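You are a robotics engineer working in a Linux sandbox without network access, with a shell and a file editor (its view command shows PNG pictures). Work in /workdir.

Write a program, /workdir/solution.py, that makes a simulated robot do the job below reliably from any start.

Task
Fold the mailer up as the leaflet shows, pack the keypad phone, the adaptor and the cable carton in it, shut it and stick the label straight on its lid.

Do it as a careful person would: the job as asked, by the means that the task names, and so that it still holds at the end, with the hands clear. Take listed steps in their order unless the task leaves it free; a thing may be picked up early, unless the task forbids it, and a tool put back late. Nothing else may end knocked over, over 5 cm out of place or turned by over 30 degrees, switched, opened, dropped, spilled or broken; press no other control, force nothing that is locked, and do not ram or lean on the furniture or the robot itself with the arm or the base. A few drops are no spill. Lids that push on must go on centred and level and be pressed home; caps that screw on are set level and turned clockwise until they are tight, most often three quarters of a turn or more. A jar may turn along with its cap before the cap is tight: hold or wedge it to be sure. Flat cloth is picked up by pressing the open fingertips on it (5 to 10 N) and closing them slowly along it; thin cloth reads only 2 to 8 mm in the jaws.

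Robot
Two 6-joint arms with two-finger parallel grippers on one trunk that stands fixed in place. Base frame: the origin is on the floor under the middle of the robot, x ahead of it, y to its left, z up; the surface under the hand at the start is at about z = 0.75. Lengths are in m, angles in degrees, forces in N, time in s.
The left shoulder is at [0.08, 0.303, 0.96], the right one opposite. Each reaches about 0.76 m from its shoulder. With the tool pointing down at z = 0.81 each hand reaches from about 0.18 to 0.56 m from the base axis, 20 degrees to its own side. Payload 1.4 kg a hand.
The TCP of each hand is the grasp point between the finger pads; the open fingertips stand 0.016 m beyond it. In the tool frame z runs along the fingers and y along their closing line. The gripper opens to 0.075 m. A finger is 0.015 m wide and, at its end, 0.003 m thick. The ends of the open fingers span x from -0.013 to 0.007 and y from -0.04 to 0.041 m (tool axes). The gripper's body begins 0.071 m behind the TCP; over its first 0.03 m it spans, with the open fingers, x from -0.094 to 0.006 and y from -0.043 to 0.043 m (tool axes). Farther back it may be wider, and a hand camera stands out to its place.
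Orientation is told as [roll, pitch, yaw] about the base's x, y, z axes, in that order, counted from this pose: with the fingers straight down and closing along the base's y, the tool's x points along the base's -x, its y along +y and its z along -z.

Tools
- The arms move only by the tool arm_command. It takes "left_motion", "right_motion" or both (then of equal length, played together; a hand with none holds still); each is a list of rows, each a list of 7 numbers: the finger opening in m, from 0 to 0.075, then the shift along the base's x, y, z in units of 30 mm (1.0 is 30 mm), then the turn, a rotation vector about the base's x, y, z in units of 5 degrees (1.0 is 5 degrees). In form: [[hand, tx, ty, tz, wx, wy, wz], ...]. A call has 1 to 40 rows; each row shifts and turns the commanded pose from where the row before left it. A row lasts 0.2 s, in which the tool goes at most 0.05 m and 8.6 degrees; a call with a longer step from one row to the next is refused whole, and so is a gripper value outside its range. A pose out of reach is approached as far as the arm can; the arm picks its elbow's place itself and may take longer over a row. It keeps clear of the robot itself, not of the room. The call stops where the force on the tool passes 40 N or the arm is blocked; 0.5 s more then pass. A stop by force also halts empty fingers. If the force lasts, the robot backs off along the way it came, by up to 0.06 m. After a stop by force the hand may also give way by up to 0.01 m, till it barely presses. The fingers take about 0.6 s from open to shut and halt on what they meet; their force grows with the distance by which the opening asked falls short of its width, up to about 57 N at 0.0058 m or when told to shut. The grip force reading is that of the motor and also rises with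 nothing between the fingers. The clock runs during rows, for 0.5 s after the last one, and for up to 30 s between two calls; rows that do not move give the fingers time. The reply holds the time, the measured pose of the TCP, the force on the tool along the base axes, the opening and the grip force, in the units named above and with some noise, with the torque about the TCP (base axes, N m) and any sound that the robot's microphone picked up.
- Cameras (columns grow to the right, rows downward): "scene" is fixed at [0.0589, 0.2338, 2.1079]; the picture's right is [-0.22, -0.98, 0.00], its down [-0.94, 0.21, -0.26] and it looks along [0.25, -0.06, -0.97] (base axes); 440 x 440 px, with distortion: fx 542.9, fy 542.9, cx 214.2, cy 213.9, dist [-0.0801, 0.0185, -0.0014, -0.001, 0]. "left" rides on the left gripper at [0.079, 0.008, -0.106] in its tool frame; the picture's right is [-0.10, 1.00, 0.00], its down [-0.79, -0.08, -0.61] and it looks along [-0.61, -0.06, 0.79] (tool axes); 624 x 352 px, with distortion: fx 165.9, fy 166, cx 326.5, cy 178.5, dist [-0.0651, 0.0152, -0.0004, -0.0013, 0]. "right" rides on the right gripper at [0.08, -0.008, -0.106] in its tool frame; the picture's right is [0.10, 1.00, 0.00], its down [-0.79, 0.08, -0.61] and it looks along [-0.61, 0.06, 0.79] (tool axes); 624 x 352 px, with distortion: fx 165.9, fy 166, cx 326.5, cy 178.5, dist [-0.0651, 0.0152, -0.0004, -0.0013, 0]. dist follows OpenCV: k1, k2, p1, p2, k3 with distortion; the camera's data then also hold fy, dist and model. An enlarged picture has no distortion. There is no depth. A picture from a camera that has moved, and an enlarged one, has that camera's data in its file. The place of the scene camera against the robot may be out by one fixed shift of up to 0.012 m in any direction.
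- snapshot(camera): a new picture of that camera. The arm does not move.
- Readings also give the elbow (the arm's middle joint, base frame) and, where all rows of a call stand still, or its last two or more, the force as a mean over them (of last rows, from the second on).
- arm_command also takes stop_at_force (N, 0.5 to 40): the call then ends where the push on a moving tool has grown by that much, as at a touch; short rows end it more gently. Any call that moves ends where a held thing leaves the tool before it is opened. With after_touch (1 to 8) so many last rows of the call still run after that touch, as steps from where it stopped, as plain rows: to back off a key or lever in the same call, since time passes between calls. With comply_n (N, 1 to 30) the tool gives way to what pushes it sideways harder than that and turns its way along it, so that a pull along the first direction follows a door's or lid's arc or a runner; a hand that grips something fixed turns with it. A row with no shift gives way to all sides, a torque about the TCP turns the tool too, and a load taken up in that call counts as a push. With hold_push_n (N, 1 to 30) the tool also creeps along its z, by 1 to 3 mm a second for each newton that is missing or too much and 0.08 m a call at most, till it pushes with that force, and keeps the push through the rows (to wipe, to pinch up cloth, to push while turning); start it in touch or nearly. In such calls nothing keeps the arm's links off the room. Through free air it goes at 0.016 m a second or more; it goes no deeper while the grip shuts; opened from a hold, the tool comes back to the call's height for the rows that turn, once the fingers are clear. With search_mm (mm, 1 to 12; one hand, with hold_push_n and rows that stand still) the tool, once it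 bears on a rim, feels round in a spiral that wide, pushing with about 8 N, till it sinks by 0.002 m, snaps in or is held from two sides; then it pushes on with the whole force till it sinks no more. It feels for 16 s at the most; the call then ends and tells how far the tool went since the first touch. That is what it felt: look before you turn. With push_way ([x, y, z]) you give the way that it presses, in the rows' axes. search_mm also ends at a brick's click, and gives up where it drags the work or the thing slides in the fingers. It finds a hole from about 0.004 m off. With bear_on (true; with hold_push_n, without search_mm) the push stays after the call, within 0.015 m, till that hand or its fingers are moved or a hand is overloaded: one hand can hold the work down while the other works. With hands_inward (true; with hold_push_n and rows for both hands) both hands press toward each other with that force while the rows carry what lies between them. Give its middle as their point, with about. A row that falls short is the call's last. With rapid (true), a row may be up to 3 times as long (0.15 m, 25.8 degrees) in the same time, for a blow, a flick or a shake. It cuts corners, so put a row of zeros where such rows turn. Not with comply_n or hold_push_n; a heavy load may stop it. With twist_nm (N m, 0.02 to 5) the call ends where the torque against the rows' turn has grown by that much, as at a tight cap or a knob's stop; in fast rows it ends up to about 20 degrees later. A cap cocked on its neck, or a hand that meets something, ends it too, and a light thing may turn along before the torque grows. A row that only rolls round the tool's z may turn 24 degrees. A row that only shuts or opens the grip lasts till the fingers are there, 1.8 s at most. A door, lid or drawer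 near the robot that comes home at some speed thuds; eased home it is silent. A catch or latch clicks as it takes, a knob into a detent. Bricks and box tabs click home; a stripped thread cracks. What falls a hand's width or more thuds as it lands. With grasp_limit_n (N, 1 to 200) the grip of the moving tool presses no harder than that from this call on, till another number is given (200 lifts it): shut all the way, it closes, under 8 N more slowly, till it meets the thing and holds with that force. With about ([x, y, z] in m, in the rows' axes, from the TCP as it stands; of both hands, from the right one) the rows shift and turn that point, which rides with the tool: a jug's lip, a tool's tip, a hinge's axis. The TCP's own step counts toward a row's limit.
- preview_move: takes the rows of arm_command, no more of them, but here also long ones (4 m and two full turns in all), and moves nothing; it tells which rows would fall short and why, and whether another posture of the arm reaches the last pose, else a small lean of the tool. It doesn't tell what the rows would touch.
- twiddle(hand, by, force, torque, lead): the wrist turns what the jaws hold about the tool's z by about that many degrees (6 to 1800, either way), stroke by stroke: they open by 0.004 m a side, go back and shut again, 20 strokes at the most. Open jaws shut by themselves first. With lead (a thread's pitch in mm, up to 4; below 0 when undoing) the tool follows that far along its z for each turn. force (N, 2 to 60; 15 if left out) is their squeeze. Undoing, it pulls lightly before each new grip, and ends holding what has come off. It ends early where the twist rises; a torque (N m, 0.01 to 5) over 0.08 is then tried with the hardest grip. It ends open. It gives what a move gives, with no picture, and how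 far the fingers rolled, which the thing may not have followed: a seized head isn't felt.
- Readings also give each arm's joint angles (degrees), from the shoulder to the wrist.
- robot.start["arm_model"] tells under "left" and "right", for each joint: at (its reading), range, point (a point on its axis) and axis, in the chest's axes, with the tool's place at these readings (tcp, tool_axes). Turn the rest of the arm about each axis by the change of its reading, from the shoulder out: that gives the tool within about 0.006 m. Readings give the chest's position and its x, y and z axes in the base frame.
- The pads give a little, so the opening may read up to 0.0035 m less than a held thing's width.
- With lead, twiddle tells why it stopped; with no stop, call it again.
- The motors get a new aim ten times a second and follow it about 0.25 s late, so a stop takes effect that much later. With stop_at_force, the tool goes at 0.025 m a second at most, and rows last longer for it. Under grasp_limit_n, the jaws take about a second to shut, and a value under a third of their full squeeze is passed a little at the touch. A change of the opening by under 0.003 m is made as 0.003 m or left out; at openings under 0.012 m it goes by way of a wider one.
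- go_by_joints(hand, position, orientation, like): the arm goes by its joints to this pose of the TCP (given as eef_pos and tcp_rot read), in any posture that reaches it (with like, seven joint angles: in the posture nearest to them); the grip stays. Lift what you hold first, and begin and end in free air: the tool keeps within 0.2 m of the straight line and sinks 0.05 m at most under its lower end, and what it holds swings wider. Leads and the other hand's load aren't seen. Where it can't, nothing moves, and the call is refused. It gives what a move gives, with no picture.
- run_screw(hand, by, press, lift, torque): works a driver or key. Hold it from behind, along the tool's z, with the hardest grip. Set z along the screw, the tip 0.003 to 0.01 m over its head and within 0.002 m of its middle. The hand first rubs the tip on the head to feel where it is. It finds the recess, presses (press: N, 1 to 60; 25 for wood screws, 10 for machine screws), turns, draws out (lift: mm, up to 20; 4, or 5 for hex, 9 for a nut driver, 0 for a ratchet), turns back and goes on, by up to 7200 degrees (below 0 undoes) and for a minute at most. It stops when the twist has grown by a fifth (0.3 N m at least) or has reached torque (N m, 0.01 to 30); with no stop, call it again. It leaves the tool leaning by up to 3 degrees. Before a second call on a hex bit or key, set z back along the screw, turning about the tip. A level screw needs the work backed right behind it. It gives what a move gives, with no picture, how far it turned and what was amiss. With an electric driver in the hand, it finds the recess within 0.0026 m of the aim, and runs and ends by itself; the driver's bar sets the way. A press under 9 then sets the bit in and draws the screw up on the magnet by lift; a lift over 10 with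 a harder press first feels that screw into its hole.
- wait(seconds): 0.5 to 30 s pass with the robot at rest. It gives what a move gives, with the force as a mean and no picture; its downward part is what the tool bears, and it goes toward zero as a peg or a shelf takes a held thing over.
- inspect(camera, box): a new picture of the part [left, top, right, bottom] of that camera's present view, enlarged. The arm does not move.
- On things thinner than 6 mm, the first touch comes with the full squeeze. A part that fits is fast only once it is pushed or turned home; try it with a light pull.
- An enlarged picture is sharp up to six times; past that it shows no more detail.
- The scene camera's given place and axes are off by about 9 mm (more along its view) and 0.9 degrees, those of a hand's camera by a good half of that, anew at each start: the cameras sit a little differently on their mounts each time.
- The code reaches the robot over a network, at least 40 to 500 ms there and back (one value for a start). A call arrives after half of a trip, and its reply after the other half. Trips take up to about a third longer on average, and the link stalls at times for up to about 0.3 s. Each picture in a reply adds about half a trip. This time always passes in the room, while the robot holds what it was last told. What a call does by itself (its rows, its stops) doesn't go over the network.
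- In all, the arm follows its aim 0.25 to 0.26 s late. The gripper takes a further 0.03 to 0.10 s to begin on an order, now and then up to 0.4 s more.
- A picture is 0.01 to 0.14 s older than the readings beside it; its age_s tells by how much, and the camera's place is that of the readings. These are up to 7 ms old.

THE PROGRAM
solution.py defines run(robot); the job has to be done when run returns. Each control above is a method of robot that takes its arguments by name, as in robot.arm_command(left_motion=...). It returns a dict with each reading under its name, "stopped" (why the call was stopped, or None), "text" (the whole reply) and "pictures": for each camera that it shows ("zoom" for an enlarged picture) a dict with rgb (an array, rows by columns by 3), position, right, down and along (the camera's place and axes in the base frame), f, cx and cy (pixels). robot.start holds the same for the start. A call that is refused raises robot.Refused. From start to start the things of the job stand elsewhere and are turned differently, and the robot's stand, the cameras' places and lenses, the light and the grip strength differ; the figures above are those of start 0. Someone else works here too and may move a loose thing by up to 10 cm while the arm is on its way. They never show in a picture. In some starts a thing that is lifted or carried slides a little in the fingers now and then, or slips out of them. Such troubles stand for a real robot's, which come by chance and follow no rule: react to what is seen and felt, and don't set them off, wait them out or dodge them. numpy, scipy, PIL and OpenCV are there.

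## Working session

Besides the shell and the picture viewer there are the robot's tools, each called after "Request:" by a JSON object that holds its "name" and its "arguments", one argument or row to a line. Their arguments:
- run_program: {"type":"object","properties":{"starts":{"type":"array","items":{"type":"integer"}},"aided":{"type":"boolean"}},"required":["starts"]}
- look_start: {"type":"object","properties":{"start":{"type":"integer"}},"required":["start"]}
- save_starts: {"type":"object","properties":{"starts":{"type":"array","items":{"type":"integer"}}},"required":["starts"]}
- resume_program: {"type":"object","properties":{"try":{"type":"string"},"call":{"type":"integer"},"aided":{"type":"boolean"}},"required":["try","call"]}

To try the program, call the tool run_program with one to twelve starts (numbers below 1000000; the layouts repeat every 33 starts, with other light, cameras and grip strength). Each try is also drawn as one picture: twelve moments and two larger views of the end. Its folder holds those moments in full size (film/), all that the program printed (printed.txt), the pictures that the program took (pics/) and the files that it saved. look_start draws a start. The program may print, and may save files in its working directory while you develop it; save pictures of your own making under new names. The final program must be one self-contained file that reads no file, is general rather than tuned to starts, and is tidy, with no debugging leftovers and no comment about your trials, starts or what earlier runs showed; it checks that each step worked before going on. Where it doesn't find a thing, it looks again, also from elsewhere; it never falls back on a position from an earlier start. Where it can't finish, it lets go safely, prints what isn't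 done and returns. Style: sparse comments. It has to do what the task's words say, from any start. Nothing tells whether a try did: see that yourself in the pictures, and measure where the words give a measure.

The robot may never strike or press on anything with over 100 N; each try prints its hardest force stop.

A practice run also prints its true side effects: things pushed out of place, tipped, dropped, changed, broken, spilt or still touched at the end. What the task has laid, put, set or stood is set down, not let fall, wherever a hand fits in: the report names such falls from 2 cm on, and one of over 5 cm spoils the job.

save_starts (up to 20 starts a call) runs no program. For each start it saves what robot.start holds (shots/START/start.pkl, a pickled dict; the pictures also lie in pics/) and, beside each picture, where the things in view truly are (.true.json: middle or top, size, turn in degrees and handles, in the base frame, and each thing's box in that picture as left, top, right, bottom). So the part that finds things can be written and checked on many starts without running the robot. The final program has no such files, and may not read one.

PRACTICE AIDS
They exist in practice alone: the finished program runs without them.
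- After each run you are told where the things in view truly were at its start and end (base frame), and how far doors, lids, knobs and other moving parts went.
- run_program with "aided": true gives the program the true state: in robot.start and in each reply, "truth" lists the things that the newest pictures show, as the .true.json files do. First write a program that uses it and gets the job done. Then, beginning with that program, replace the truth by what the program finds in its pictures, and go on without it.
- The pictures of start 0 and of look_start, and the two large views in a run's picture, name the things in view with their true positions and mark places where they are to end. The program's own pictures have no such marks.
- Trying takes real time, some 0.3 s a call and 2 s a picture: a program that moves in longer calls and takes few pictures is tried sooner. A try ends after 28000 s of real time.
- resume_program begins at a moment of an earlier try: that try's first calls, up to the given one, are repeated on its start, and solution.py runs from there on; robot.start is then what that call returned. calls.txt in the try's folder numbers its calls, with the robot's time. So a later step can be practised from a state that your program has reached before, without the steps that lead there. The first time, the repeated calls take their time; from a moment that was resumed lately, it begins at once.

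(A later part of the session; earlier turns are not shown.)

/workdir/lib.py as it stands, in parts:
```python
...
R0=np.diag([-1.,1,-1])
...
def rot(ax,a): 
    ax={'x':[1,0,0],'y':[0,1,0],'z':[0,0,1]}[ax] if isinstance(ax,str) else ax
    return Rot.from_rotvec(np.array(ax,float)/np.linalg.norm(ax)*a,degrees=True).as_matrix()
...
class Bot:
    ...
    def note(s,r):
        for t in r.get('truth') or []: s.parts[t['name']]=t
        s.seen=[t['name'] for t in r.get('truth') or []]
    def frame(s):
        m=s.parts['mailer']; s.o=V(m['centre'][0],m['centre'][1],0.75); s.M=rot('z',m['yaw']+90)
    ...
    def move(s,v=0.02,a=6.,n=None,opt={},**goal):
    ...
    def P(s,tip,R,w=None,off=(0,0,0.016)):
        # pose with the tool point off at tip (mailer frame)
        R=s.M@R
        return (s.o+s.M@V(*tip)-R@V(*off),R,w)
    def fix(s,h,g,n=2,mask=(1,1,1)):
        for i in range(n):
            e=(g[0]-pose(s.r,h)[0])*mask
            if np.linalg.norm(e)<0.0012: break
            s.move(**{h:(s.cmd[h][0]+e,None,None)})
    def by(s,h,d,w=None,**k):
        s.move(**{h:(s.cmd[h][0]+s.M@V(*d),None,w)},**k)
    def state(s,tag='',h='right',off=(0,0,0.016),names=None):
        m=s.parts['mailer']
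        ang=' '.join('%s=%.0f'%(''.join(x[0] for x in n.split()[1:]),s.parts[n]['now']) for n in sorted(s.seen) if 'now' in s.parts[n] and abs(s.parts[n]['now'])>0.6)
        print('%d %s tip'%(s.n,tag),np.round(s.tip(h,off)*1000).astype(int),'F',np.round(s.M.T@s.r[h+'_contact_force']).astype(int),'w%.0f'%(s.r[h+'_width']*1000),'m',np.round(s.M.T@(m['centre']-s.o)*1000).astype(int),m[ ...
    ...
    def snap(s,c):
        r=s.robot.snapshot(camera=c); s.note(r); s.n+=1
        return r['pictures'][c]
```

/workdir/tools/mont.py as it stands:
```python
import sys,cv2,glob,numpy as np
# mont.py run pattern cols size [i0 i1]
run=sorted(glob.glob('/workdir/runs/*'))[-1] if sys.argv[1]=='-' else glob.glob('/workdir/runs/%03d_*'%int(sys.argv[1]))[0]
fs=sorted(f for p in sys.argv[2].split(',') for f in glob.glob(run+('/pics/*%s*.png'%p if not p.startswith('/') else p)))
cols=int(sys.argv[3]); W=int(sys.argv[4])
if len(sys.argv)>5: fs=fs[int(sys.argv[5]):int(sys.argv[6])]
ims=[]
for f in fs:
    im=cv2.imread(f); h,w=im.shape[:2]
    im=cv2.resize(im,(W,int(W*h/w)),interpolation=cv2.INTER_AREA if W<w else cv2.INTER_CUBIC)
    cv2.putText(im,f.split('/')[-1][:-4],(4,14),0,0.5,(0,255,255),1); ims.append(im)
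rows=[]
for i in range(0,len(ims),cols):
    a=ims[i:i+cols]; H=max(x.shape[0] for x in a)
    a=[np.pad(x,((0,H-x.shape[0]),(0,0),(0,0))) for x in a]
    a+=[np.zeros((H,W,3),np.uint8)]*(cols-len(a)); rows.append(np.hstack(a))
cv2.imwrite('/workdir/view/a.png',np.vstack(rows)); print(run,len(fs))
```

Request:
{"name": "run_program", "arguments": {
  "starts": [13],
  "aided": true
}}

```text
start 13: the program ran to its end; ended at 35 s after 36 calls; force stops 0; side effects: mp box is still touched; picture: runs/008_start13/film.png
truly, at the start (base frame, m): mailer middle [0.361, 0.028, 0.751], turned -86.0 degrees; keypad phone middle [0.355, 0.357, 0.758], turned 131.0 degrees; mailer inside top [0.365, 0.028, 0.753], turned -86.0 degrees; adaptor middle [0.561, 0.262, 0.761], turned 79.0 degrees; cable carton middle [0.627, 0.171, 0.759], turned -80.0 degrees; label middle [0.492, -0.286, 0.825], turned -69.0 degrees; mailer left wall top middle [0.35, 0.19, 0.751], turned to 0.0 degrees (shut 90.0, open 0.0); mailer left inner wall middle [0.348, 0.224, 0.751], turned to 0.0 degrees (shut 90.0, open 0.0); mailer left outer wall middle [0.352, 0.155, 0.751], turned to -0.0 degrees (shut 90.0, open 0.0); mailer left front ear middle [0.269, 0.139, 0.751], turned to -0.0 degrees (shut 90.0, open 0.0); mailer left back ear middle [0.437, 0.149, 0.751], turned to 0.0 degrees (shut 90.0, open 0.0); mailer front wall middle [0.276, 0.023, 0.751], turned to 0.0 degrees (shut 90.0, open 0.0); mailer left lid wing middle [0.523, 0.146, 0.751], turned to 0.0 degrees (shut 90.0, open 0.0); mailer back wall middle [0.446, 0.034, 0.751], turned to -0.0 degrees (shut 90.0, open 0.0); green lead middle [0.353, 0.451, 0.752]; green plug middle [0.462, 0.427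, 0.756], turned -90.0 degrees
truly, at the end (base frame, m): mailer middle [0.362, 0.022, 0.751], turned -86.0 degrees; keypad phone middle [0.355, 0.357, 0.758], turned 131.0 degrees; mailer inside top [0.366, 0.023, 0.753], turned -86.0 degrees; adaptor middle [0.561, 0.262, 0.761], turned 79.0 degrees; cable carton middle [0.627, 0.171, 0.759], turned -80.0 degrees; label middle [0.492, -0.286, 0.825], turned -69.0 degrees; mailer right wall top middle [0.373, -0.14, 0.751], turned to 0.0 degrees (shut 90.0, open 0.0); mailer right outer wall middle [0.371, -0.105, 0.751], turned to 0.0 degrees (shut 90.0, open 0.0); mailer right inner wall middle [0.375, -0.174, 0.752], turned to -0.0 degrees (shut 90.0, open 0.0); mailer back wall middle [0.448, 0.028, 0.751], turned to 0.0 degrees (shut 90.0, open 0.0); mailer front wall middle [0.277, 0.017, 0.752], turned to 0.1 degrees (shut 90.0, open 0.0); mailer left outer wall middle [0.354, 0.15, 0.752], turned to 0.0 degrees (shut 90.0, open 0.0); mailer right front ear middle [0.286, -0.099, 0.752], turned to -0.0 degrees (shut 90.0, open 0.0); mailer right back ear middle [0.454, -0.088, 0.752], turned to 0.0 degrees (shut 90.0, open 0.0); mailer left back ear middle [0.439, 0.144, 0.752], turned to 0.0 degrees (shut 90.0, open 0.0); mailer left front ear middle [0.271, 0.133, 0.752], turned to 0.0 degrees (shut 90.0, open 0.0)
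truly, parts that move: mailer left wall top turns from 90 (shut) to 0 (open) degrees: 0 at the start, 0 to 0 on the way, -0 at the end; mailer left inner wall turns from 90 (shut) to 0 (open) degrees: 0 at the start, 0 to 0 on the way, 0 at the end; mailer left outer wall turns from 90 (shut) to 0 (open) degrees: -0 at the start, -0 to -0 on the way, 0 at the end; mailer left front ear turns from 90 (shut) to 0 (open) degrees: -0 at the start, -0 to -0 on the way, 0 at the end; mailer left back ear turns from 90 (shut) to 0 (open) degrees: 0 at the start, 0 to 0 on the way, 0 at the end; mailer front wall turns from 90 (shut) to 0 (open) degrees: 0 at the start, 0 to 0.1 on the way, 0.1 at the end; mailer left lid wing turns from 90 (shut) to 0 (open) degrees: 0 at the start, 0 to 0 on the way, 0 at the end; mailer back wall turns from 90 (shut) to 0 (open) degrees: -0 at the start, -0 to -0 on the way, 0 at the end
5 hold tip [ 2 15  2] F [-2  5 14] w0 m [ 1 -4  1] -86.0 0 
6 down tip [   1 -245   16] F [ 1 -1  2] w75 m [ 1 -4  1] -86.0 0 
7 down tip [   1 -245   15] F [-1 -1  3] w75 m [ 1 -4  1] -86.0 0 
8 down tip [   1 -245   15] F [-2 -1  6] w75 m [ 1 -5  1] -86.0 0 
9 down tip [   1 -245   15] F [-3 -1  8] w75 m [ 1 -5  1] -86.0 0 
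10 down tip [   1 -245   14] F [-4  0 11] w75 m [ 1 -5  1] -86.0 0 
11 down tip [   2 -245   14] F [-6  0 13] w75 m [ 1 -5  1] -86.0 0 
12 down tip [   2 -245   14] F [-7  0 16] w74 m [ 1 -5  1] -86.0 0 
14 in tip [   2 -244   13] F [-6 -1 15] w75 m [ 1 -5  1] -86.0 0 
15 in tip [   3 -244   12] F [-5 -2 15] w75 m [ 1 -5  1] -86.0 0 
16 in tip [   3 -243   12] F [-6 -3 14] w75 m [ 1 -5  1] -86.0 0 
17 in tip [   4 -244   11] F [-8 -5 14] w75 m [ 1 -5  1] -86.0 0 
18 in tip [   4 -243   10] F [-7 -5 14] w75 m [ 1 -5  1] -86.0 0 
19 in tip [   5 -242   10] F [-5 -7 14] w75 m [ 1 -5  1] -86.0 0 
20 in tip [   6 -241    9] F [-6 -9 13] w75 m [ 1 -5  1] -86.0 0 
21 in tip [   6 -240    8] F [-6 -9 12] w75 m [ 1 -5  1] -86.0 0 
22 in tip [   7 -238    7] F [-6 -9 14] w75 m [ 1 -5  1] -86.0 0 
24 up tip [   6 -226    7] F [-4 -6 10] w75 m [ 1 -5  1] -86.0 0 
25 up tip [   7 -226    7] F [-3 -7  8] w75 m [ 1 -5  1] -86.0 0 
26 up tip [   6 -226    7] F [-2 -7  6] w75 m [ 1 -5  1] -86.0 0 
27 up tip [   6 -225    8] F [-2 -6  5] w75 m [ 1 -6  1] -86.0 0 
28 up tip [   5 -219    9] F [ 0 -4  4] w75 m [ 1 -6  1] -86.0 0 
29 up tip [  -2 -195   12] F [0 0 0] w75 m [ 1 -6  1] -86.0 0 
30 up tip [  -4 -195   13] F [-1  0 -1] w75 m [ 1 -6  1] -86.0 0 
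31 up tip [  -4 -195   15] F [ 1 -1 -1] w75 m [ 1 -6  1] -86.0 0 
32 up tip [  -6 -194   18] F [ 0 -1 -2] w75 m [ 1 -6  1] -86.0 0 
33 up tip [  -5 -193   21] F [ 0  0 -2] w75 m [ 1 -6  1] -86.0 0
```

```bash
cd /workdir; head -12 runs/008*/printed.txt | cut -c1-130;  python3 tools/mont.py - /pics/0[1-9]*.png 3 620
```

```text
5 hold tip [ 2 15  2] F [-2  5 14] w0 m [ 1 -4  1] -86.0 0 
6 down tip [   1 -245   16] F [ 1 -1  2] w75 m [ 1 -4  1] -86.0 0 
7 down tip [   1 -245   15] F [-1 -1  3] w75 m [ 1 -4  1] -86.0 0 
8 down tip [   1 -245   15] F [-2 -1  6] w75 m [ 1 -5  1] -86.0 0 
9 down tip [   1 -245   15] F [-3 -1  8] w75 m [ 1 -5  1] -86.0 0 
10 down tip [   1 -245   14] F [-4  0 11] w75 m [ 1 -5  1] -86.0 0 
11 down tip [   2 -245   14] F [-6  0 13] w75 m [ 1 -5  1] -86.0 0 
12 down tip [   2 -245   14] F [-7  0 16] w74 m [ 1 -5  1] -86.0 0 
14 in tip [   2 -244   13] F [-6 -1 15] w75 m [ 1 -5  1] -86.0 0 
15 in tip [   3 -244   12] F [-5 -2 15] w75 m [ 1 -5  1] -86.0 0 
16 in tip [   3 -243   12] F [-6 -3 14] w75 m [ 1 -5  1] -86.0 0 
17 in tip [   4 -244   11] F [-8 -5 14] w75 m [ 1 -5  1] -86.0 0 
/workdir/runs/008_start13 5
```

View /workdir/view/a.png

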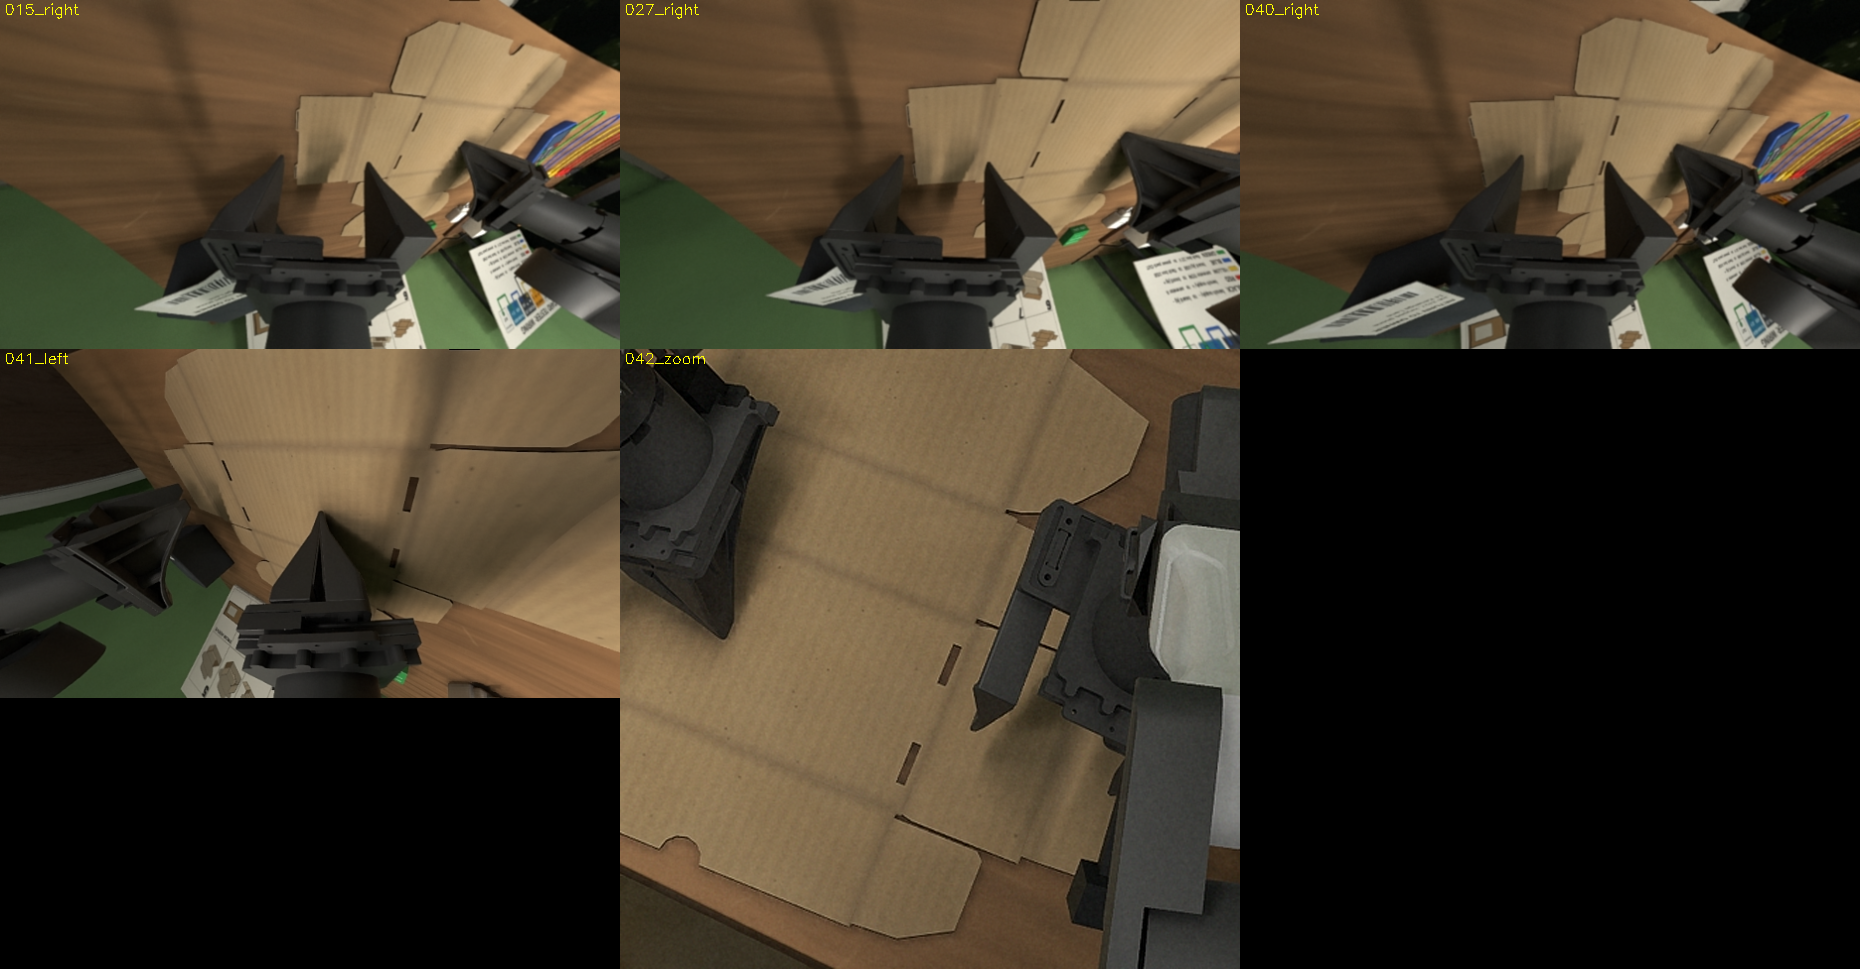

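```bash
cd /workdir; cat > exp.py <<'E'
def run(robot):
    b=Bot(robot); b.frame(); b.scene=robot.start['pictures']['scene']
    Rl=rot('x',-25)@R0
    Rr=rot('x',20)@R0
    off=(0,-0.0375,0.016)
    b.move(left=b.P((0,0.02,0.12),Rl,0),right=b.P((0,-0.25,0.12),Rr,0.075,off),v=0.04)
    gl=b.P((0,0.02,0.015),Rl,0); gr=b.P((0,-0.242,0.015),Rr,0.075,off)
    b.move(left=gl,right=gr); b.fix('left',gl); b.fix('right',gr)
    b.by('left',(0,0,-0.04),v=0.01); b.state('hold','left')
    for i in range(4):
        b.by('right',(0,0,-0.006)); b.state('down',off=off)
    for i in range(4):
        b.by('right',(0,0.008,0)); b.state('in',off=off)
    b.snap('right')
    for i in range(10):
        b.by('right',(0,0.001,0.004)); b.state('up',off=off)
    b.snap('right')
E
cat lib.py exp.py > solution.py
```

```text
(no output)
```

Request:
{"name": "run_program", "arguments": {
  "starts": [22],
  "aided": true
}}

```text
start 22: the program ran to its end; ended at 28 s after 26 calls; force stops 0; side effects: mp box is still touched; mp box right inner is still touched; picture: runs/009_start22/film.png
truly, at the start (base frame, m): mailer middle [0.383, -0.005, 0.751], turned -96.0 degrees; keypad phone middle [0.407, 0.303, 0.758], turned 165.0 degrees; mailer inside top [0.387, -0.005, 0.753], turned -96.0 degrees; adaptor middle [0.557, 0.204, 0.761], turned -84.0 degrees; cable carton middle [0.68, 0.129, 0.759], turned 166.0 degrees; label middle [0.544, -0.313, 0.825], turned -106.0 degrees; mailer right front ear middle [0.287, -0.111, 0.751], turned to -0.0 degrees (shut 90.0, open 0.0); mailer right outer wall middle [0.369, -0.132, 0.751], turned to -0.0 degrees (shut 90.0, open 0.0); mailer right wall top middle [0.365, -0.166, 0.751], turned to 0.0 degrees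 (shut 90.0, open 0.0); mailer front wall middle [0.299, 0.005, 0.751], turned to -0.0 degrees (shut 90.0, open 0.0); mailer right inner wall middle [0.361, -0.2, 0.751], turned to 0.0 degrees (shut 90.0, open 0.0); mailer right back ear middle [0.454, -0.13, 0.751], turned to 0.0 degrees (shut 90.0, open 0.0); mailer back wall middle [0.468, -0.014, 0.751], turned to -0.0 degrees (shut 90.0, open 0.0); mailer left front ear middle [0.313, 0.12, 0.751], turned to -0.0 degrees (shut 90.0, open 0.0); mailer left wall top middle [0.401, 0.157, 0.751], turned to 0.0 degrees (shut 90.0, open 0.0); mailer left inner wall middle [0.405, 0.191, 0.751], turned to 0.0 degrees (shut 90.0, open 0.0)
truly, at the end (base frame, m): mailer middle [0.383, -0.005, 0.751], turned -96.0 degrees; keypad phone middle [0.407, 0.303, 0.758], turned 165.0 degrees; mailer inside top [0.387, -0.006, 0.753], turned -96.0 degrees; adaptor middle [0.557, 0.204, 0.761], turned -84.0 degrees; cable carton middle [0.68, 0.129, 0.759], turned 166.0 degrees; label middle [0.544, -0.313, 0.825], turned -106.0 degrees; mailer right inner wall middle [0.361, -0.2, 0.762], turned to 3.9 degrees (shut 90.0, open 0.0); mailer right wall top middle [0.365, -0.167, 0.755], turned to 4.2 degrees (shut 90.0, open 0.0); mailer right outer wall middle [0.369, -0.132, 0.753], turned to 3.1 degrees (shut 90.0, open 0.0); mailer back wall middle [0.469, -0.015, 0.751], turned to 0.0 degrees (shut 90.0, open 0.0); mailer front wall middle [0.299, 0.004, 0.751], turned to 0.0 degrees (shut 90.0, open 0.0); mailer left outer wall middle [0.398, 0.121, 0.751], turned to 0.0 degrees (shut 90.0, open 0.0); mailer left back ear middle [0.48, 0.101, 0.751], turned to 0.0 degrees (shut 90.0, open 0.0); mailer right front ear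 middle [0.287, -0.111, 0.752], turned to 0.0 degrees (shut 90.0, open 0.0); mailer left front ear middle [0.313, 0.12, 0.752], turned to 0.0 degrees (shut 90.0, open 0.0); mailer right back ear middle [0.454, -0.13, 0.752], turned to 0.0 degrees (shut 90.0, open 0.0)
truly, parts that move: mailer right front ear turns from 90 (shut) to 0 (open) degrees: -0 at the start, -0 to -0 on the way, 0 at the end; mailer right outer wall turns from 90 (shut) to 0 (open) degrees: -0 at the start, -0 to 3.1 on the way, 3.1 at the end; mailer right wall top turns from 90 (shut) to 0 (open) degrees: 0 at the start, 0 to 4.2 on the way, 4.2 at the end; mailer front wall turns from 90 (shut) to 0 (open) degrees: -0 at the start, -0 to -0 on the way, 0 at the end; mailer right inner wall turns from 90 (shut) to 0 (open) degrees: 0 at the start, 0 to 3.9 on the way, 3.9 at the end; mailer right back ear turns from 90 (shut) to 0 (open) degrees: 0 at the start, 0 to 0 on the way, 0 at the end; mailer back wall turns from 90 (shut) to 0 (open) degrees: -0 at the start, -0 to -0 on the way, 0 at the end; mailer left front ear turns from 90 (shut) to 0 (open) degrees: -0 at the start, -0 to -0 on the way, 0 at the end
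6 hold tip [ 0 19  7] F [-3  6 15] w0 m [0 0 1] -96.0 0 
7 down tip [   0 -241    8] F [ 0 -1  1] w75 m [0 0 1] -96.0 0 
8 down tip [   0 -241    2] F [0 0 0] w75 m [0 0 1] -96.0 0 
9 down tip [   1 -241    0] F [ 0 -1  6] w75 m [0 0 1] -96.0 0 
10 down tip [   1 -242    0] F [ 0 -2  9] w75 m [0 0 1] -96.0 0 
11 in tip [   1 -241    0] F [-1 -4 11] w75 m [0 0 1] -96.0 0 
12 in tip [   1 -240    0] F [-2 -5 13] w75 m [0 0 1] -96.0 0 
13 in tip [   0 -239   -1] F [-1 -7 11] w75 m [0 0 1] -96.0 0 
14 in tip [   0 -238   -1] F [ 1 -8 11] w75 m [0 0 1] -96.0 0 
16 up tip [   0 -236    0] F [ 1 -7  6] w75 m [0 0 1] -96.0 0 
17 up tip [  -2 -223    0] F [ 0 -3  3] w75 m [0 0 1] -96.0 0 
18 up tip [  -2 -222    1] F [ 1 -4  2] w75 m [0 0 1] -96.0 0 
19 up tip [  -2 -222    1] F [ 0 -5  0] w75 m [0 0 1] -96.0 0 
20 up tip [  -2 -222    1] F [ 1 -5 -1] w75 m [0 0 1] -96.0 0 
21 up tip [  -2 -222    3] F [ 1 -4  0] w75 m [0 0 1] -96.0 0 
22 up tip [  -2 -222    5] F [ 0 -5 -1] w75 m [0 0 1] -96.0 0 row=2
23 up tip [  -2 -222   10] F [ 1 -5 -1] w75 m [0 0 1] -96.0 0 riw=2 row=2 rwt=2
24 up tip [  -2 -221   14] F [ 0 -5 -1] w75 m [0 0 1] -96.0 0 riw=2 row=3 rwt=3
25 up tip [  -2 -220   17] F [ 1 -6 -1] w75 m [0 0 1] -96.0 0 riw=4 row=3 rwt=4
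```

```bash
cd /workdir
cat > exp.py <<'E'
def run(robot):
    b=Bot(robot); b.frame(); b.scene=robot.start['pictures']['scene']
    Rl=rot('x',-25)@R0
    Rr=rot('x',20)@R0
    off=(0,-0.0375,0.016)
    b.move(left=b.P((0,0.02,0.12),Rl,0),right=b.P((0,-0.25,0.12),Rr,0.075,off),v=0.04)
    gl=b.P((0,0.05,0.015),Rl,0); gr=b.P((0,-0.236,0.015),Rr,0.075,off)
    b.move(left=gl,right=gr); b.fix('left',gl); b.fix('right',gr)
    b.by('left',(0,0,-0.04),v=0.01); b.state('hold','left')
    b.by('right',(0,0,-0.017),v=0.005)
    b.by('right',(0,0.03,0),v=0.005);b.state('in',off=off)
    b.by('right',(0,0.005,0.03),v=0.005);b.state('up',off=off)
    R2=rot('x',55)@R0
    def go(v,z,R=R2,w=0.03,tag=''):
        o=(0,-w/2,0.016)
        b.move(right=b.P((0,v,z),R,w,o),v=0.008,a=4); b.state(tag,off=o)
    go(-0.195,0.04,rot('x',40)@R0,0.075)
    go(-0.185,0.045,R2,0.075)
    go(-0.175,0.06,R2,0.075)
    b.snap('right')
    go(-0.25,0.02,R2,0.075,'rel')
    b.snap('right')
    go(-0.25,0.012,R2,0.075,'rel')
    go(-0.19,0.012,R2,0.075,'under')
    go(-0.16,0.02,R2,0.075,'under')
    b.snap('right')
E
cat lib.py exp.py > solution.py
```

```text
(no output)
```

Request:
{"name": "run_program", "arguments": {
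  "starts": [22],
  "aided": true
}}

```text
start 22: the program ran to its end; ended at 31 s after 20 calls; force stops 0; side effects: mp box is still touched; picture: runs/010_start22/film.png
truly, at the start (base frame, m): mailer middle [0.383, -0.005, 0.751], turned -96.0 degrees; keypad phone middle [0.407, 0.303, 0.758], turned 165.0 degrees; mailer inside top [0.387, -0.005, 0.753], turned -96.0 degrees; adaptor middle [0.557, 0.204, 0.761], turned -84.0 degrees; cable carton middle [0.68, 0.129, 0.759], turned 166.0 degrees; label middle [0.544, -0.313, 0.825], turned -106.0 degrees; mailer right front ear middle [0.287, -0.111, 0.751], turned to -0.0 degrees (shut 90.0, open 0.0); mailer right outer wall middle [0.369, -0.132, 0.751], turned to -0.0 degrees (shut 90.0, open 0.0); mailer right wall top middle [0.365, -0.166, 0.751], turned to 0.0 degrees (shut 90.0, open 0.0); mailer front wall middle [0.299, 0.005, 0.751], turned to -0.0 degrees (shut 90.0, open 0.0); mailer right inner wall middle [0.361, -0.2, 0.751], turned to 0.0 degrees (shut 90.0, open 0.0); mailer right back ear middle [0.454, -0.13, 0.751], turned to 0.0 degrees (shut 90.0, open 0.0); mailer back wall middle [0.468, -0.014, 0.751], turned to -0.0 degrees (shut 90.0, open 0.0); mailer left front ear middle [0.313, 0.12, 0.751], turned to -0.0 degrees (shut 90.0, open 0.0); mailer left wall top middle [0.401, 0.157, 0.751], turned to 0.0 degrees (shut 90.0, open 0.0); mailer left inner wall middle [0.405, 0.191, 0.751], turned to 0.0 degrees (shut 90.0, open 0.0)
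truly, at the end (base frame, m): mailer middle [0.383, -0.005, 0.751], turned -96.0 degrees; keypad phone middle [0.407, 0.303, 0.758], turned 165.0 degrees; mailer inside top [0.387, -0.006, 0.753], turned -96.0 degrees; adaptor middle [0.557, 0.204, 0.761], turned -84.0 degrees; cable carton middle [0.68, 0.129, 0.759], turned 166.0 degrees; label middle [0.544, -0.313, 0.825], turned -106.0 degrees; mailer right wall top middle [0.365, -0.167, 0.752], turned to -0.1 degrees (shut 90.0, open 0.0); mailer right outer wall middle [0.369, -0.132, 0.752], turned to 0.0 degrees (shut 90.0, open 0.0); mailer left outer wall middle [0.398, 0.121, 0.751], turned to 0.0 degrees (shut 90.0, open 0.0); mailer right inner wall middle [0.361, -0.201, 0.752], turned to 0.1 degrees (shut 90.0, open 0.0); mailer left front ear middle [0.313, 0.12, 0.752], turned to 0.0 degrees (shut 90.0, open 0.0); mailer left wall top middle [0.402, 0.156, 0.752], turned to -0.0 degrees (shut 90.0, open 0.0); mailer left back ear middle [0.48, 0.101, 0.751], turned to 0.0 degrees (shut 90.0, open 0.0); mailer right back ear middle [0.454, -0.13, 0.752], turned to 0.0 degrees (shut 90.0, open 0.0); mailer front wall middle [0.299, 0.004, 0.752], turned to 0.1 degrees (shut 90.0, open 0.0); mailer right front ear middle [0.287, -0.111, 0.752], turned to -0.0 degrees (shut 90.0, open 0.0)
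truly, parts that move: mailer right front ear turns from 90 (shut) to 0 (open) degrees: -0 at the start, -0 to -0 on the way, -0 at the end; mailer right outer wall turns from 90 (shut) to 0 (open) degrees: -0 at the start, -0 to 3.1 on the way, 0 at the end; mailer right wall top turns from 90 (shut) to 0 (open) degrees: 0 at the start, -0.1 to 2.7 on the way, -0.1 at the end; mailer front wall turns from 90 (shut) to 0 (open) degrees: -0 at the start, -0 to 0.1 on the way, 0.1 at the end; mailer right inner wall turns from 90 (shut) to 0 (open) degrees: 0 at the start, 0 to 2.4 on the way, 0.1 at the end; mailer right back ear turns from 90 (shut) to 0 (open) degrees: 0 at the start, 0 to 0 on the way, 0 at the end; mailer back wall turns from 90 (shut) to 0 (open) degrees: -0 at the start, -0 to -0 on the way, 0 at the end; mailer left front ear turns from 90 (shut) to 0 (open) degrees: -0 at the start, -0 to -0 on the way, 0 at the end
7 hold tip [-2 50  6] F [-3  5 15] w0 m [0 0 1] -96.0 0 
9 in tip [  -1 -231    0] F [-1 -7  7] w75 m [0 0 1] -96.0 0 
10 up tip [  -3 -221   14] F [ 1 -5 -1] w75 m [0 0 1] -96.0 0 riw=2 row=3 rwt=3
11  tip [  -4 -197   36] F [ 0  1 -1] w75 m [0 0 1] -96.0 0 
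12  tip [   1 -185   47] F [0 1 0] w75 m [0 0 1] -96.0 0 
13  tip [  -1 -177   55] F [ 1 -1 -1] w75 m [0 0 1] -96.0 0 
15 rel tip [  -2 -249   22] F [-2  1  0] w75 m [0 0 1] -96.0 0 
17 rel tip [  -4 -249   15] F [-1  1  0] w75 m [0 0 1] -96.0 0 
18 under tip [  -4 -192    8] F [ 2 -1 -1] w75 m [0 0 1] -96.0 0 
19 under tip [  -2 -161   17] F [ 1  0 -1] w75 m [0 0 1] -96.0 0
```

```bash
cd /workdir; cat > exp.py <<'E'
def run(robot):
    b=Bot(robot); b.frame(); b.scene=robot.start['pictures']['scene']
    Rl=rot('x',-25)@R0
    Rr=R0
    off=(0,0.003,0.016)
    u=-0.078
    b.move(left=b.P((-0.05,0.02,0.12),Rl,0),right=b.P((u,-0.15,0.12),Rr,0.0,off),v=0.04)
    gl=b.P((-0.04,0.05,0.015),Rl,0); gr=b.P((u,-0.156,0.012),Rr,0.0,off)
    b.move(left=gl,right=gr); b.fix('left',gl); b.fix('right',gr)
    b.by('left',(0,0,-0.04),v=0.01); b.state('hold','left')
    b.by('right',(0,0,-0.015),v=0.005);b.state('down',off=off)
    b.by('right',(0,0.028,0),v=0.005);b.state('in',off=off)
    L=0.0495-0.014
    for a in range(10,81,10):
        t=np.radians(a)
        b.move(right=b.P((u,-0.0925-L*np.cos(t),0.0495*np.sin(t)),rot('x',-a*0.3)@R0,0,off),v=0.004); b.state(str(a),off=off)
    b.snap('right')
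    b.by('right',(0,-0.02,0.04));b.state('rel',off=off)
    b.r=robot.wait(seconds=5); b.note(b.r); b.state('wait')
    b.snap('right')
E
cat lib.py exp.py > solution.py
```

```text
(no output)
```

Request:
{"name": "run_program", "arguments": {
  "starts": [22],
  "aided": true
}}

```text
start 22: the program ran to its end; ended at 32 s after 20 calls; force stops 0; side effects: mp box is still touched; picture: runs/011_start22/film.png
truly, at the start (base frame, m): mailer middle [0.383, -0.005, 0.751], turned -96.0 degrees; keypad phone middle [0.407, 0.303, 0.758], turned 165.0 degrees; mailer inside top [0.387, -0.005, 0.753], turned -96.0 degrees; adaptor middle [0.557, 0.204, 0.761], turned -84.0 degrees; cable carton middle [0.68, 0.129, 0.759], turned 166.0 degrees; label middle [0.544, -0.313, 0.825], turned -106.0 degrees; mailer right front ear middle [0.287, -0.111, 0.751], turned to -0.0 degrees (shut 90.0, open 0.0); mailer right outer wall middle [0.369, -0.132, 0.751], turned to -0.0 degrees (shut 90.0, open 0.0); mailer right wall top middle [0.365, -0.166, 0.751], turned to 0.0 degrees (shut 90.0, open 0.0); mailer front wall middle [0.299, 0.005, 0.751], turned to -0.0 degrees (shut 90.0, open 0.0); mailer right inner wall middle [0.361, -0.2, 0.751], turned to 0.0 degrees (shut 90.0, open 0.0); mailer right back ear middle [0.454, -0.13, 0.751], turned to 0.0 degrees (shut 90.0, open 0.0); mailer back wall middle [0.468, -0.014, 0.751], turned to -0.0 degrees (shut 90.0, open 0.0); mailer left front ear middle [0.313, 0.12, 0.751], turned to -0.0 degrees (shut 90.0, open 0.0); mailer left wall top middle [0.401, 0.157, 0.751], turned to 0.0 degrees (shut 90.0, open 0.0); mailer left inner wall middle [0.405, 0.191, 0.751], turned to 0.0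 degrees (shut 90.0, open 0.0)
truly, at the end (base frame, m): mailer middle [0.383, -0.006, 0.751], turned -96.0 degrees; keypad phone middle [0.407, 0.303, 0.758], turned 165.0 degrees; mailer inside top [0.387, -0.006, 0.753], turned -96.0 degrees; adaptor middle [0.557, 0.204, 0.761], turned -84.0 degrees; cable carton middle [0.68, 0.129, 0.759], turned 166.0 degrees; label middle [0.544, -0.313, 0.825], turned -106.0 degrees; mailer left front ear middle [0.313, 0.119, 0.752], turned to 0.0 degrees (shut 90.0, open 0.0); mailer front wall middle [0.299, 0.004, 0.752], turned to 0.0 degrees (shut 90.0, open 0.0); mailer left outer wall middle [0.398, 0.121, 0.752], turned to 0.0 degrees (shut 90.0, open 0.0); mailer right front ear middle [0.287, -0.112, 0.752], turned to 0.0 degrees (shut 90.0, open 0.0); mailer left wall top middle [0.401, 0.155, 0.752], turned to -0.0 degrees (shut 90.0, open 0.0); mailer right outer wall middle [0.369, -0.133, 0.752], turned to 0.0 degrees (shut 90.0, open 0.0); mailer right wall top middle [0.365, -0.167, 0.752], turned to -0.0 degrees (shut 90.0, open 0.0); mailer left back ear middle [0.48, 0.1, 0.751], turned to 0.0 degrees (shut 90.0, open 0.0); mailer left inner wall middle [0.405, 0.19, 0.752], turned to -0.0 degrees (shut 90.0, open 0.0); mailer back wall middle [0.469, -0.015, 0.752], turned to -0.0 degrees (shut 90.0, open 0.0)
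truly, parts that move: mailer right front ear turns from 90 (shut) to 0 (open) degrees: -0 at the start, -0 to -0 on the way, 0 at the end; mailer right outer wall turns from 90 (shut) to 0 (open) degrees: -0 at the start, -0 to -0 on the way, 0 at the end; mailer right wall top turns from 90 (shut) to 0 (open) degrees: 0 at the start, 0 to 0 on the way, -0 at the end; mailer front wall turns from 90 (shut) to 0 (open) degrees: -0 at the start, -0 to -0 on the way, 0 at the end; mailer right inner wall turns from 90 (shut) to 0 (open) degrees: 0 at the start, 0 to 0 on the way, -0 at the end; mailer right back ear turns from 90 (shut) to 0 (open) degrees: 0 at the start, 0 to 0 on the way, 0 at the end; mailer back wall turns from 90 (shut) to 0 (open) degrees: -0 at the start, -0 to -0 on the way, -0 at the end; mailer left front ear turns from 90 (shut) to 0 (open) degrees: -0 at the start, -0 to -0 on the way, 0 at the end
6 hold tip [-41  49   6] F [-3  7 19] w0 m [0 0 1] -96.0 0 
7 down tip [ -77 -156    0] F [ 1 -1  7] w0 m [0 0 1] -96.0 0 
8 in tip [ -79 -152   -1] F [ 0 -6  6] w0 m [0 0 1] -96.0 0 
9 10 tip [ -79 -129    9] F [-2 -2  1] w0 m [0 0 1] -96.0 0 
10 20 tip [ -78 -127   18] F [-2 -2  0] w0 m [0 0 1] -96.0 0 
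11 30 tip [ -78 -124   26] F [-1 -1  1] w0 m [0 0 1] -96.0 0 
12 40 tip [ -78 -121   31] F [-3 -1  0] w0 m [0 0 1] -96.0 0 
13 50 tip [ -77 -116   38] F [ 0 -1  0] w0 m [0 0 1] -96.0 0 
14 60 tip [ -78 -111   45] F [-1 -1  0] w0 m [0 0 1] -96.0 0 
15 70 tip [ -78 -106   48] F [-2 -3  0] w0 m [ 0 -1  1] -96.0 0 
16 80 tip [ -78 -100   51] F [-2 -3  0] w0 m [ 0 -1  1] -96.0 0 
18 rel tip [ -78 -115   84] F [1 2 0] w0 m [ 0 -1  1] -96.0 0 
18 wait tip [ -78 -118   86] F [0 1 0] w0 m [ 0 -1  1] -96.0 0
```

```bash
cd /workdir; python3 - <<'E'
s=open('exp.py').read()
s=s.replace("""    b.by('right',(0,0,-0.015),v=0.005);b.state('down',off=off)
    b.by('right',(0,0.028,0),v=0.005);b.state('in',off=off)
""","""    b.by('right',(0,0,-0.014),v=0.005);b.state('down',off=off)
    b.by('right',(0,0.035,0),v=0.004);b.state('in',off=off)
    b.by('right',(0,0.0,0.008),v=0.0006);b.state('unload',off=off)
""").replace("-0.156,0.012","-0.153,0.012").replace("L=0.0495-0.014","L=0.0495-0.02")
open('exp.py','w').write(s)
E
cat lib.py exp.py > solution.py
```

```text
(no output)
```

Request:
{"name": "run_program", "arguments": {
  "starts": [22],
  "aided": true
}}

```text
start 22: the program ran to its end; ended at 34 s after 20 calls; force stops 0; side effects: mp box is still touched; picture: runs/012_start22/film.png
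truly, at the start (base frame, m): mailer middle [0.383, -0.005, 0.751], turned -96.0 degrees; keypad phone middle [0.407, 0.303, 0.758], turned 165.0 degrees; mailer inside top [0.387, -0.005, 0.753], turned -96.0 degrees; adaptor middle [0.557, 0.204, 0.761], turned -84.0 degrees; cable carton middle [0.68, 0.129, 0.759], turned 166.0 degrees; label middle [0.544, -0.313, 0.825], turned -106.0 degrees; mailer right front ear middle [0.287, -0.111, 0.751], turned to -0.0 degrees (shut 90.0, open 0.0); mailer right outer wall middle [0.369, -0.132, 0.751], turned to -0.0 degrees (shut 90.0, open 0.0); mailer right wall top middle [0.365, -0.166, 0.751], turned to 0.0 degrees (shut 90.0, open 0.0); mailer front wall middle [0.299, 0.005, 0.751], turned to -0.0 degrees (shut 90.0, open 0.0); mailer right inner wall middle [0.361, -0.2, 0.751], turned to 0.0 degrees (shut 90.0, open 0.0); mailer right back ear middle [0.454, -0.13, 0.751], turned to 0.0 degrees (shut 90.0, open 0.0); mailer back wall middle [0.468, -0.014, 0.751], turned to -0.0 degrees (shut 90.0, open 0.0); mailer left front ear middle [0.313, 0.12, 0.751], turned to -0.0 degrees (shut 90.0, open 0.0); mailer left wall top middle [0.401, 0.157, 0.751], turned to 0.0 degrees (shut 90.0, open 0.0); mailer left inner wall middle [0.405, 0.191, 0.751], turned to 0.0 degrees (shut 90.0, open 0.0)
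truly, at the end (base frame, m): mailer middle [0.383, -0.006, 0.751], turned -96.0 degrees; keypad phone middle [0.407, 0.303, 0.758], turned 165.0 degrees; mailer inside top [0.387, -0.006, 0.753], turned -96.0 degrees; adaptor middle [0.557, 0.204, 0.761], turned -84.0 degrees; cable carton middle [0.68, 0.129, 0.759], turned 166.0 degrees; label middle [0.544, -0.313, 0.825], turned -106.0 degrees; mailer left front ear middle [0.313, 0.119, 0.752], turned to 0.0 degrees (shut 90.0, open 0.0); mailer front wall middle [0.299, 0.003, 0.752], turned to 0.1 degrees (shut 90.0, open 0.0); mailer left outer wall middle [0.398, 0.121, 0.752], turned to 0.0 degrees (shut 90.0, open 0.0); mailer right front ear middle [0.287, -0.112, 0.752], turned to -0.0 degrees (shut 90.0, open 0.0); mailer left wall top middle [0.401, 0.155, 0.752], turned to -0.0 degrees (shut 90.0, open 0.0); mailer right outer wall middle [0.369, -0.133, 0.752], turned to 0.0 degrees (shut 90.0, open 0.0); mailer right wall top middle [0.365, -0.167, 0.752], turned to -0.0 degrees (shut 90.0, open 0.0); mailer left back ear middle [0.48, 0.1, 0.751], turned to 0.0 degrees (shut 90.0, open 0.0); mailer back wall middle [0.469, -0.015, 0.752], turned to -0.0 degrees (shut 90.0, open 0.0); mailer left inner wall middle [0.405, 0.189, 0.752], turned to -0.0 degrees (shut 90.0, open 0.0)
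truly, parts that move: mailer right front ear turns from 90 (shut) to 0 (open) degrees: -0 at the start, -0 to 10 on the way, -0 at the end; mailer right outer wall turns from 90 (shut) to 0 (open) degrees: -0 at the start, -0 to -0 on the way, 0 at the end; mailer right wall top turns from 90 (shut) to 0 (open) degrees: 0 at the start, 0 to 0 on the way, -0 at the end; mailer front wall turns from 90 (shut) to 0 (open) degrees: -0 at the start, -0 to 0.1 on the way, 0.1 at the end; mailer right inner wall turns from 90 (shut) to 0 (open) degrees: 0 at the start, 0 to 0 on the way, -0 at the end; mailer right back ear turns from 90 (shut) to 0 (open) degrees: 0 at the start, 0 to 0 on the way, 0 at the end; mailer back wall turns from 90 (shut) to 0 (open) degrees: -0 at the start, -0 to -0 on the way, -0 at the end; mailer left front ear turns from 90 (shut) to 0 (open) degrees: -0 at the start, -0 to -0 on the way, 0 at the end
5 hold tip [-41  49   6] F [-3  7 19] w0 m [0 0 1] -96.0 0 
6 down tip [ -78 -152    0] F [1 0 3] w0 m [0 0 1] -96.0 0 
7 in tip [ -81 -146   -1] F [ 0 -5  5] w0 m [0 0 1] -96.0 0 
8 unload tip [ -84 -134    0] F [-1 -3 -1] w0 m [0 0 1] -96.0 0 
9 10 tip [ -84 -134    8] F [-1 -3  0] w0 m [0 0 1] -96.0 0 rfe=10
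10 20 tip [ -78 -122   18] F [-1 -1  0] w0 m [0 0 1] -96.0 0 
11 30 tip [ -77 -118   26] F [ 0 -1  0] w0 m [0 0 1] -96.0 0 
12 40 tip [ -79 -115   33] F [ 0 -1  0] w0 m [0 0 1] -96.0 0 
13 50 tip [ -78 -112   39] F [-1 -1  0] w0 m [0 0 1] -96.0 0 
14 60 tip [ -78 -108   45] F [-2 -3  1] w0 m [ 0 -1  1] -96.0 0 
15 70 tip [ -79 -103   49] F [-1 -2  0] w0 m [ 0 -1  1] -96.0 0 
16 80 tip [-78 -97  50] F [-2 -1  0] w0 m [ 0 -1  1] -96.0 0 
18 rel tip [ -79 -113   84] F [1 1 0] w0 m [ 0 -1  1] -96.0 0 
18 wait tip [ -79 -116   86] F [1 1 0] w0 m [ 0 -1  1] -96.0 0
```

```bash
cd /workdir; python3 - <<'E'
s=open('exp.py').read()
s=s.replace("L=0.0495-0.02","L=0.0495-0.026").replace("-0.0925-L*","-0.0845-L*").replace("range(10,81,10)","(5,10,15,20,25,30,40,50,60,70,80)").replace("0.0495*np.sin(t)","0.04*np.sin(t)").replace("v=0.004); b.state(str","v=0.002); b.state(str").replace("(0,0.035,0)","(0,0.042,0)")
open('exp.py','w').write(s)
E
cat lib.py exp.py > solution.py
```

```text
(no output)
```

Request:
{"name": "run_program", "arguments": {
  "starts": [22],
  "aided": true
}}

```text
start 22: the program ran to its end; ended at 39 s after 23 calls; force stops 0; side effects: mp box is still touched; picture: runs/013_start22/film.png
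truly, at the start (base frame, m): mailer middle [0.383, -0.005, 0.751], turned -96.0 degrees; keypad phone middle [0.407, 0.303, 0.758], turned 165.0 degrees; mailer inside top [0.387, -0.005, 0.753], turned -96.0 degrees; adaptor middle [0.557, 0.204, 0.761], turned -84.0 degrees; cable carton middle [0.68, 0.129, 0.759], turned 166.0 degrees; label middle [0.544, -0.313, 0.825], turned -106.0 degrees; mailer right front ear middle [0.287, -0.111, 0.751], turned to -0.0 degrees (shut 90.0, open 0.0); mailer right outer wall middle [0.369, -0.132, 0.751], turned to -0.0 degrees (shut 90.0, open 0.0); mailer right wall top middle [0.365, -0.166, 0.751], turned to 0.0 degrees (shut 90.0, open 0.0); mailer front wall middle [0.299, 0.005, 0.751], turned to -0.0 degrees (shut 90.0, open 0.0); mailer right inner wall middle [0.361, -0.2, 0.751], turned to 0.0 degrees (shut 90.0, open 0.0); mailer right back ear middle [0.454, -0.13, 0.751], turned to 0.0 degrees (shut 90.0, open 0.0); mailer back wall middle [0.468, -0.014, 0.751], turned to -0.0 degrees (shut 90.0, open 0.0); mailer left front ear middle [0.313, 0.12, 0.751], turned to -0.0 degrees (shut 90.0, open 0.0); mailer left wall top middle [0.401, 0.157, 0.751], turned to 0.0 degrees (shut 90.0, open 0.0); mailer left inner wall middle [0.405, 0.191, 0.751], turned to 0.0 degrees (shut 90.0, open 0.0)
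truly, at the end (base frame, m): mailer middle [0.383, -0.006, 0.751], turned -96.0 degrees; keypad phone middle [0.407, 0.303, 0.758], turned 165.0 degrees; mailer inside top [0.387, -0.006, 0.753], turned -96.0 degrees; adaptor middle [0.557, 0.204, 0.761], turned -84.0 degrees; cable carton middle [0.68, 0.129, 0.759], turned 166.0 degrees; label middle [0.544, -0.313, 0.825], turned -106.0 degrees; mailer left front ear middle [0.313, 0.119, 0.752], turned to 0.0 degrees (shut 90.0, open 0.0); mailer front wall middle [0.299, 0.004, 0.752], turned to 0.0 degrees (shut 90.0, open 0.0); mailer left outer wall middle [0.398, 0.121, 0.752], turned to 0.0 degrees (shut 90.0, open 0.0); mailer right front ear middle [0.287, -0.111, 0.758], turned to 14.7 degrees (shut 90.0, open 0.0); mailer left wall top middle [0.402, 0.155, 0.752], turned to -0.0 degrees (shut 90.0, open 0.0); mailer right outer wall middle [0.369, -0.133, 0.752], turned to 0.0 degrees (shut 90.0, open 0.0); mailer right wall top middle [0.365, -0.167, 0.752], turned to -0.0 degrees (shut 90.0, open 0.0); mailer left back ear middle [0.48, 0.1, 0.751], turned to 0.0 degrees (shut 90.0, open 0.0); mailer back wall middle [0.469, -0.015, 0.752], turned to -0.0 degrees (shut 90.0, open 0.0); mailer left inner wall middle [0.405, 0.189, 0.752], turned to -0.0 degrees (shut 90.0, open 0.0)
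truly, parts that move: mailer right front ear turns from 90 (shut) to 0 (open) degrees: -0 at the start, -0 to 38.2 on the way, 14.7 at the end; mailer right outer wall turns from 90 (shut) to 0 (open) degrees: -0 at the start, -0 to -0 on the way, 0 at the end; mailer right wall top turns from 90 (shut) to 0 (open) degrees: 0 at the start, 0 to 0 on the way, -0 at the end; mailer front wall turns from 90 (shut) to 0 (open) degrees: -0 at the start, -0 to 0.1 on the way, 0 at the end; mailer right inner wall turns from 90 (shut) to 0 (open) degrees: 0 at the start, 0 to 0 on the way, -0 at the end; mailer right back ear turns from 90 (shut) to 0 (open) degrees: 0 at the start, 0 to 0 on the way, 0 at the end; mailer back wall turns from 90 (shut) to 0 (open) degrees: -0 at the start, -0 to -0 on the way, -0 at the end; mailer left front ear turns from 90 (shut) to 0 (open) degrees: -0 at the start, -0 to -0 on the way, 0 at the end
5 hold tip [-41  49   6] F [-3  7 19] w0 m [0 0 1] -96.0 0 
6 down tip [ -78 -152    0] F [1 0 3] w0 m [0 0 1] -96.0 0 
7 in tip [ -81 -142   -1] F [ 0 -4  5] w0 m [0 0 1] -96.0 0 
8 unload tip [ -83 -134    0] F [ 0 -4 -1] w0 m [0 0 1] -96.0 0 
9 5 tip [ -84 -133    3] F [-1 -5  0] w0 m [0 0 1] -96.0 0 rfe=4
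10 10 tip [ -84 -133    6] F [ 0 -5  0] w0 m [0 0 1] -96.0 0 rfe=8
11 15 tip [ -84 -132   11] F [ 0 -5  0] w0 m [0 0 1] -96.0 0 rfe=13
12 20 tip [ -84 -131   14] F [ 0 -5  0] w0 m [0 0 1] -96.0 0 rfe=18
13 25 tip [ -84 -130   18] F [-2 -5  1] w0 m [0 0 1] -96.0 0 rfe=22
14 30 tip [ -84 -128   22] F [-1 -4  1] w0 m [0 0 1] -96.0 0 rfe=28
15 40 tip [ -84 -123   30] F [-1 -4  1] w0 m [0 0 1] -96.0 0 rfe=38
16 50 tip [ -79 -101   32] F [-1 -1 -1] w0 m [0 0 1] -96.0 0 rfe=15
17 60 tip [-79 -96  37] F [-2 -2  1] w0 m [0 0 1] -96.0 0 rfe=15
18 70 tip [-78 -92  39] F [-1 -2  1] w0 m [ 0 -1  1] -96.0 0 rfe=15
19 80 tip [-79 -88  42] F [ 0 -2  1] w0 m [ 0 -1  1] -96.0 0 rfe=15
21 rel tip [ -78 -104   74] F [ 1  1 -1] w0 m [ 0 -1  1] -96.0 0 rfe=15
21 wait tip [ -78 -108   75] F [ 1  2 -1] w0 m [ 0 -1  1] -96.0 0 rfe=15
```

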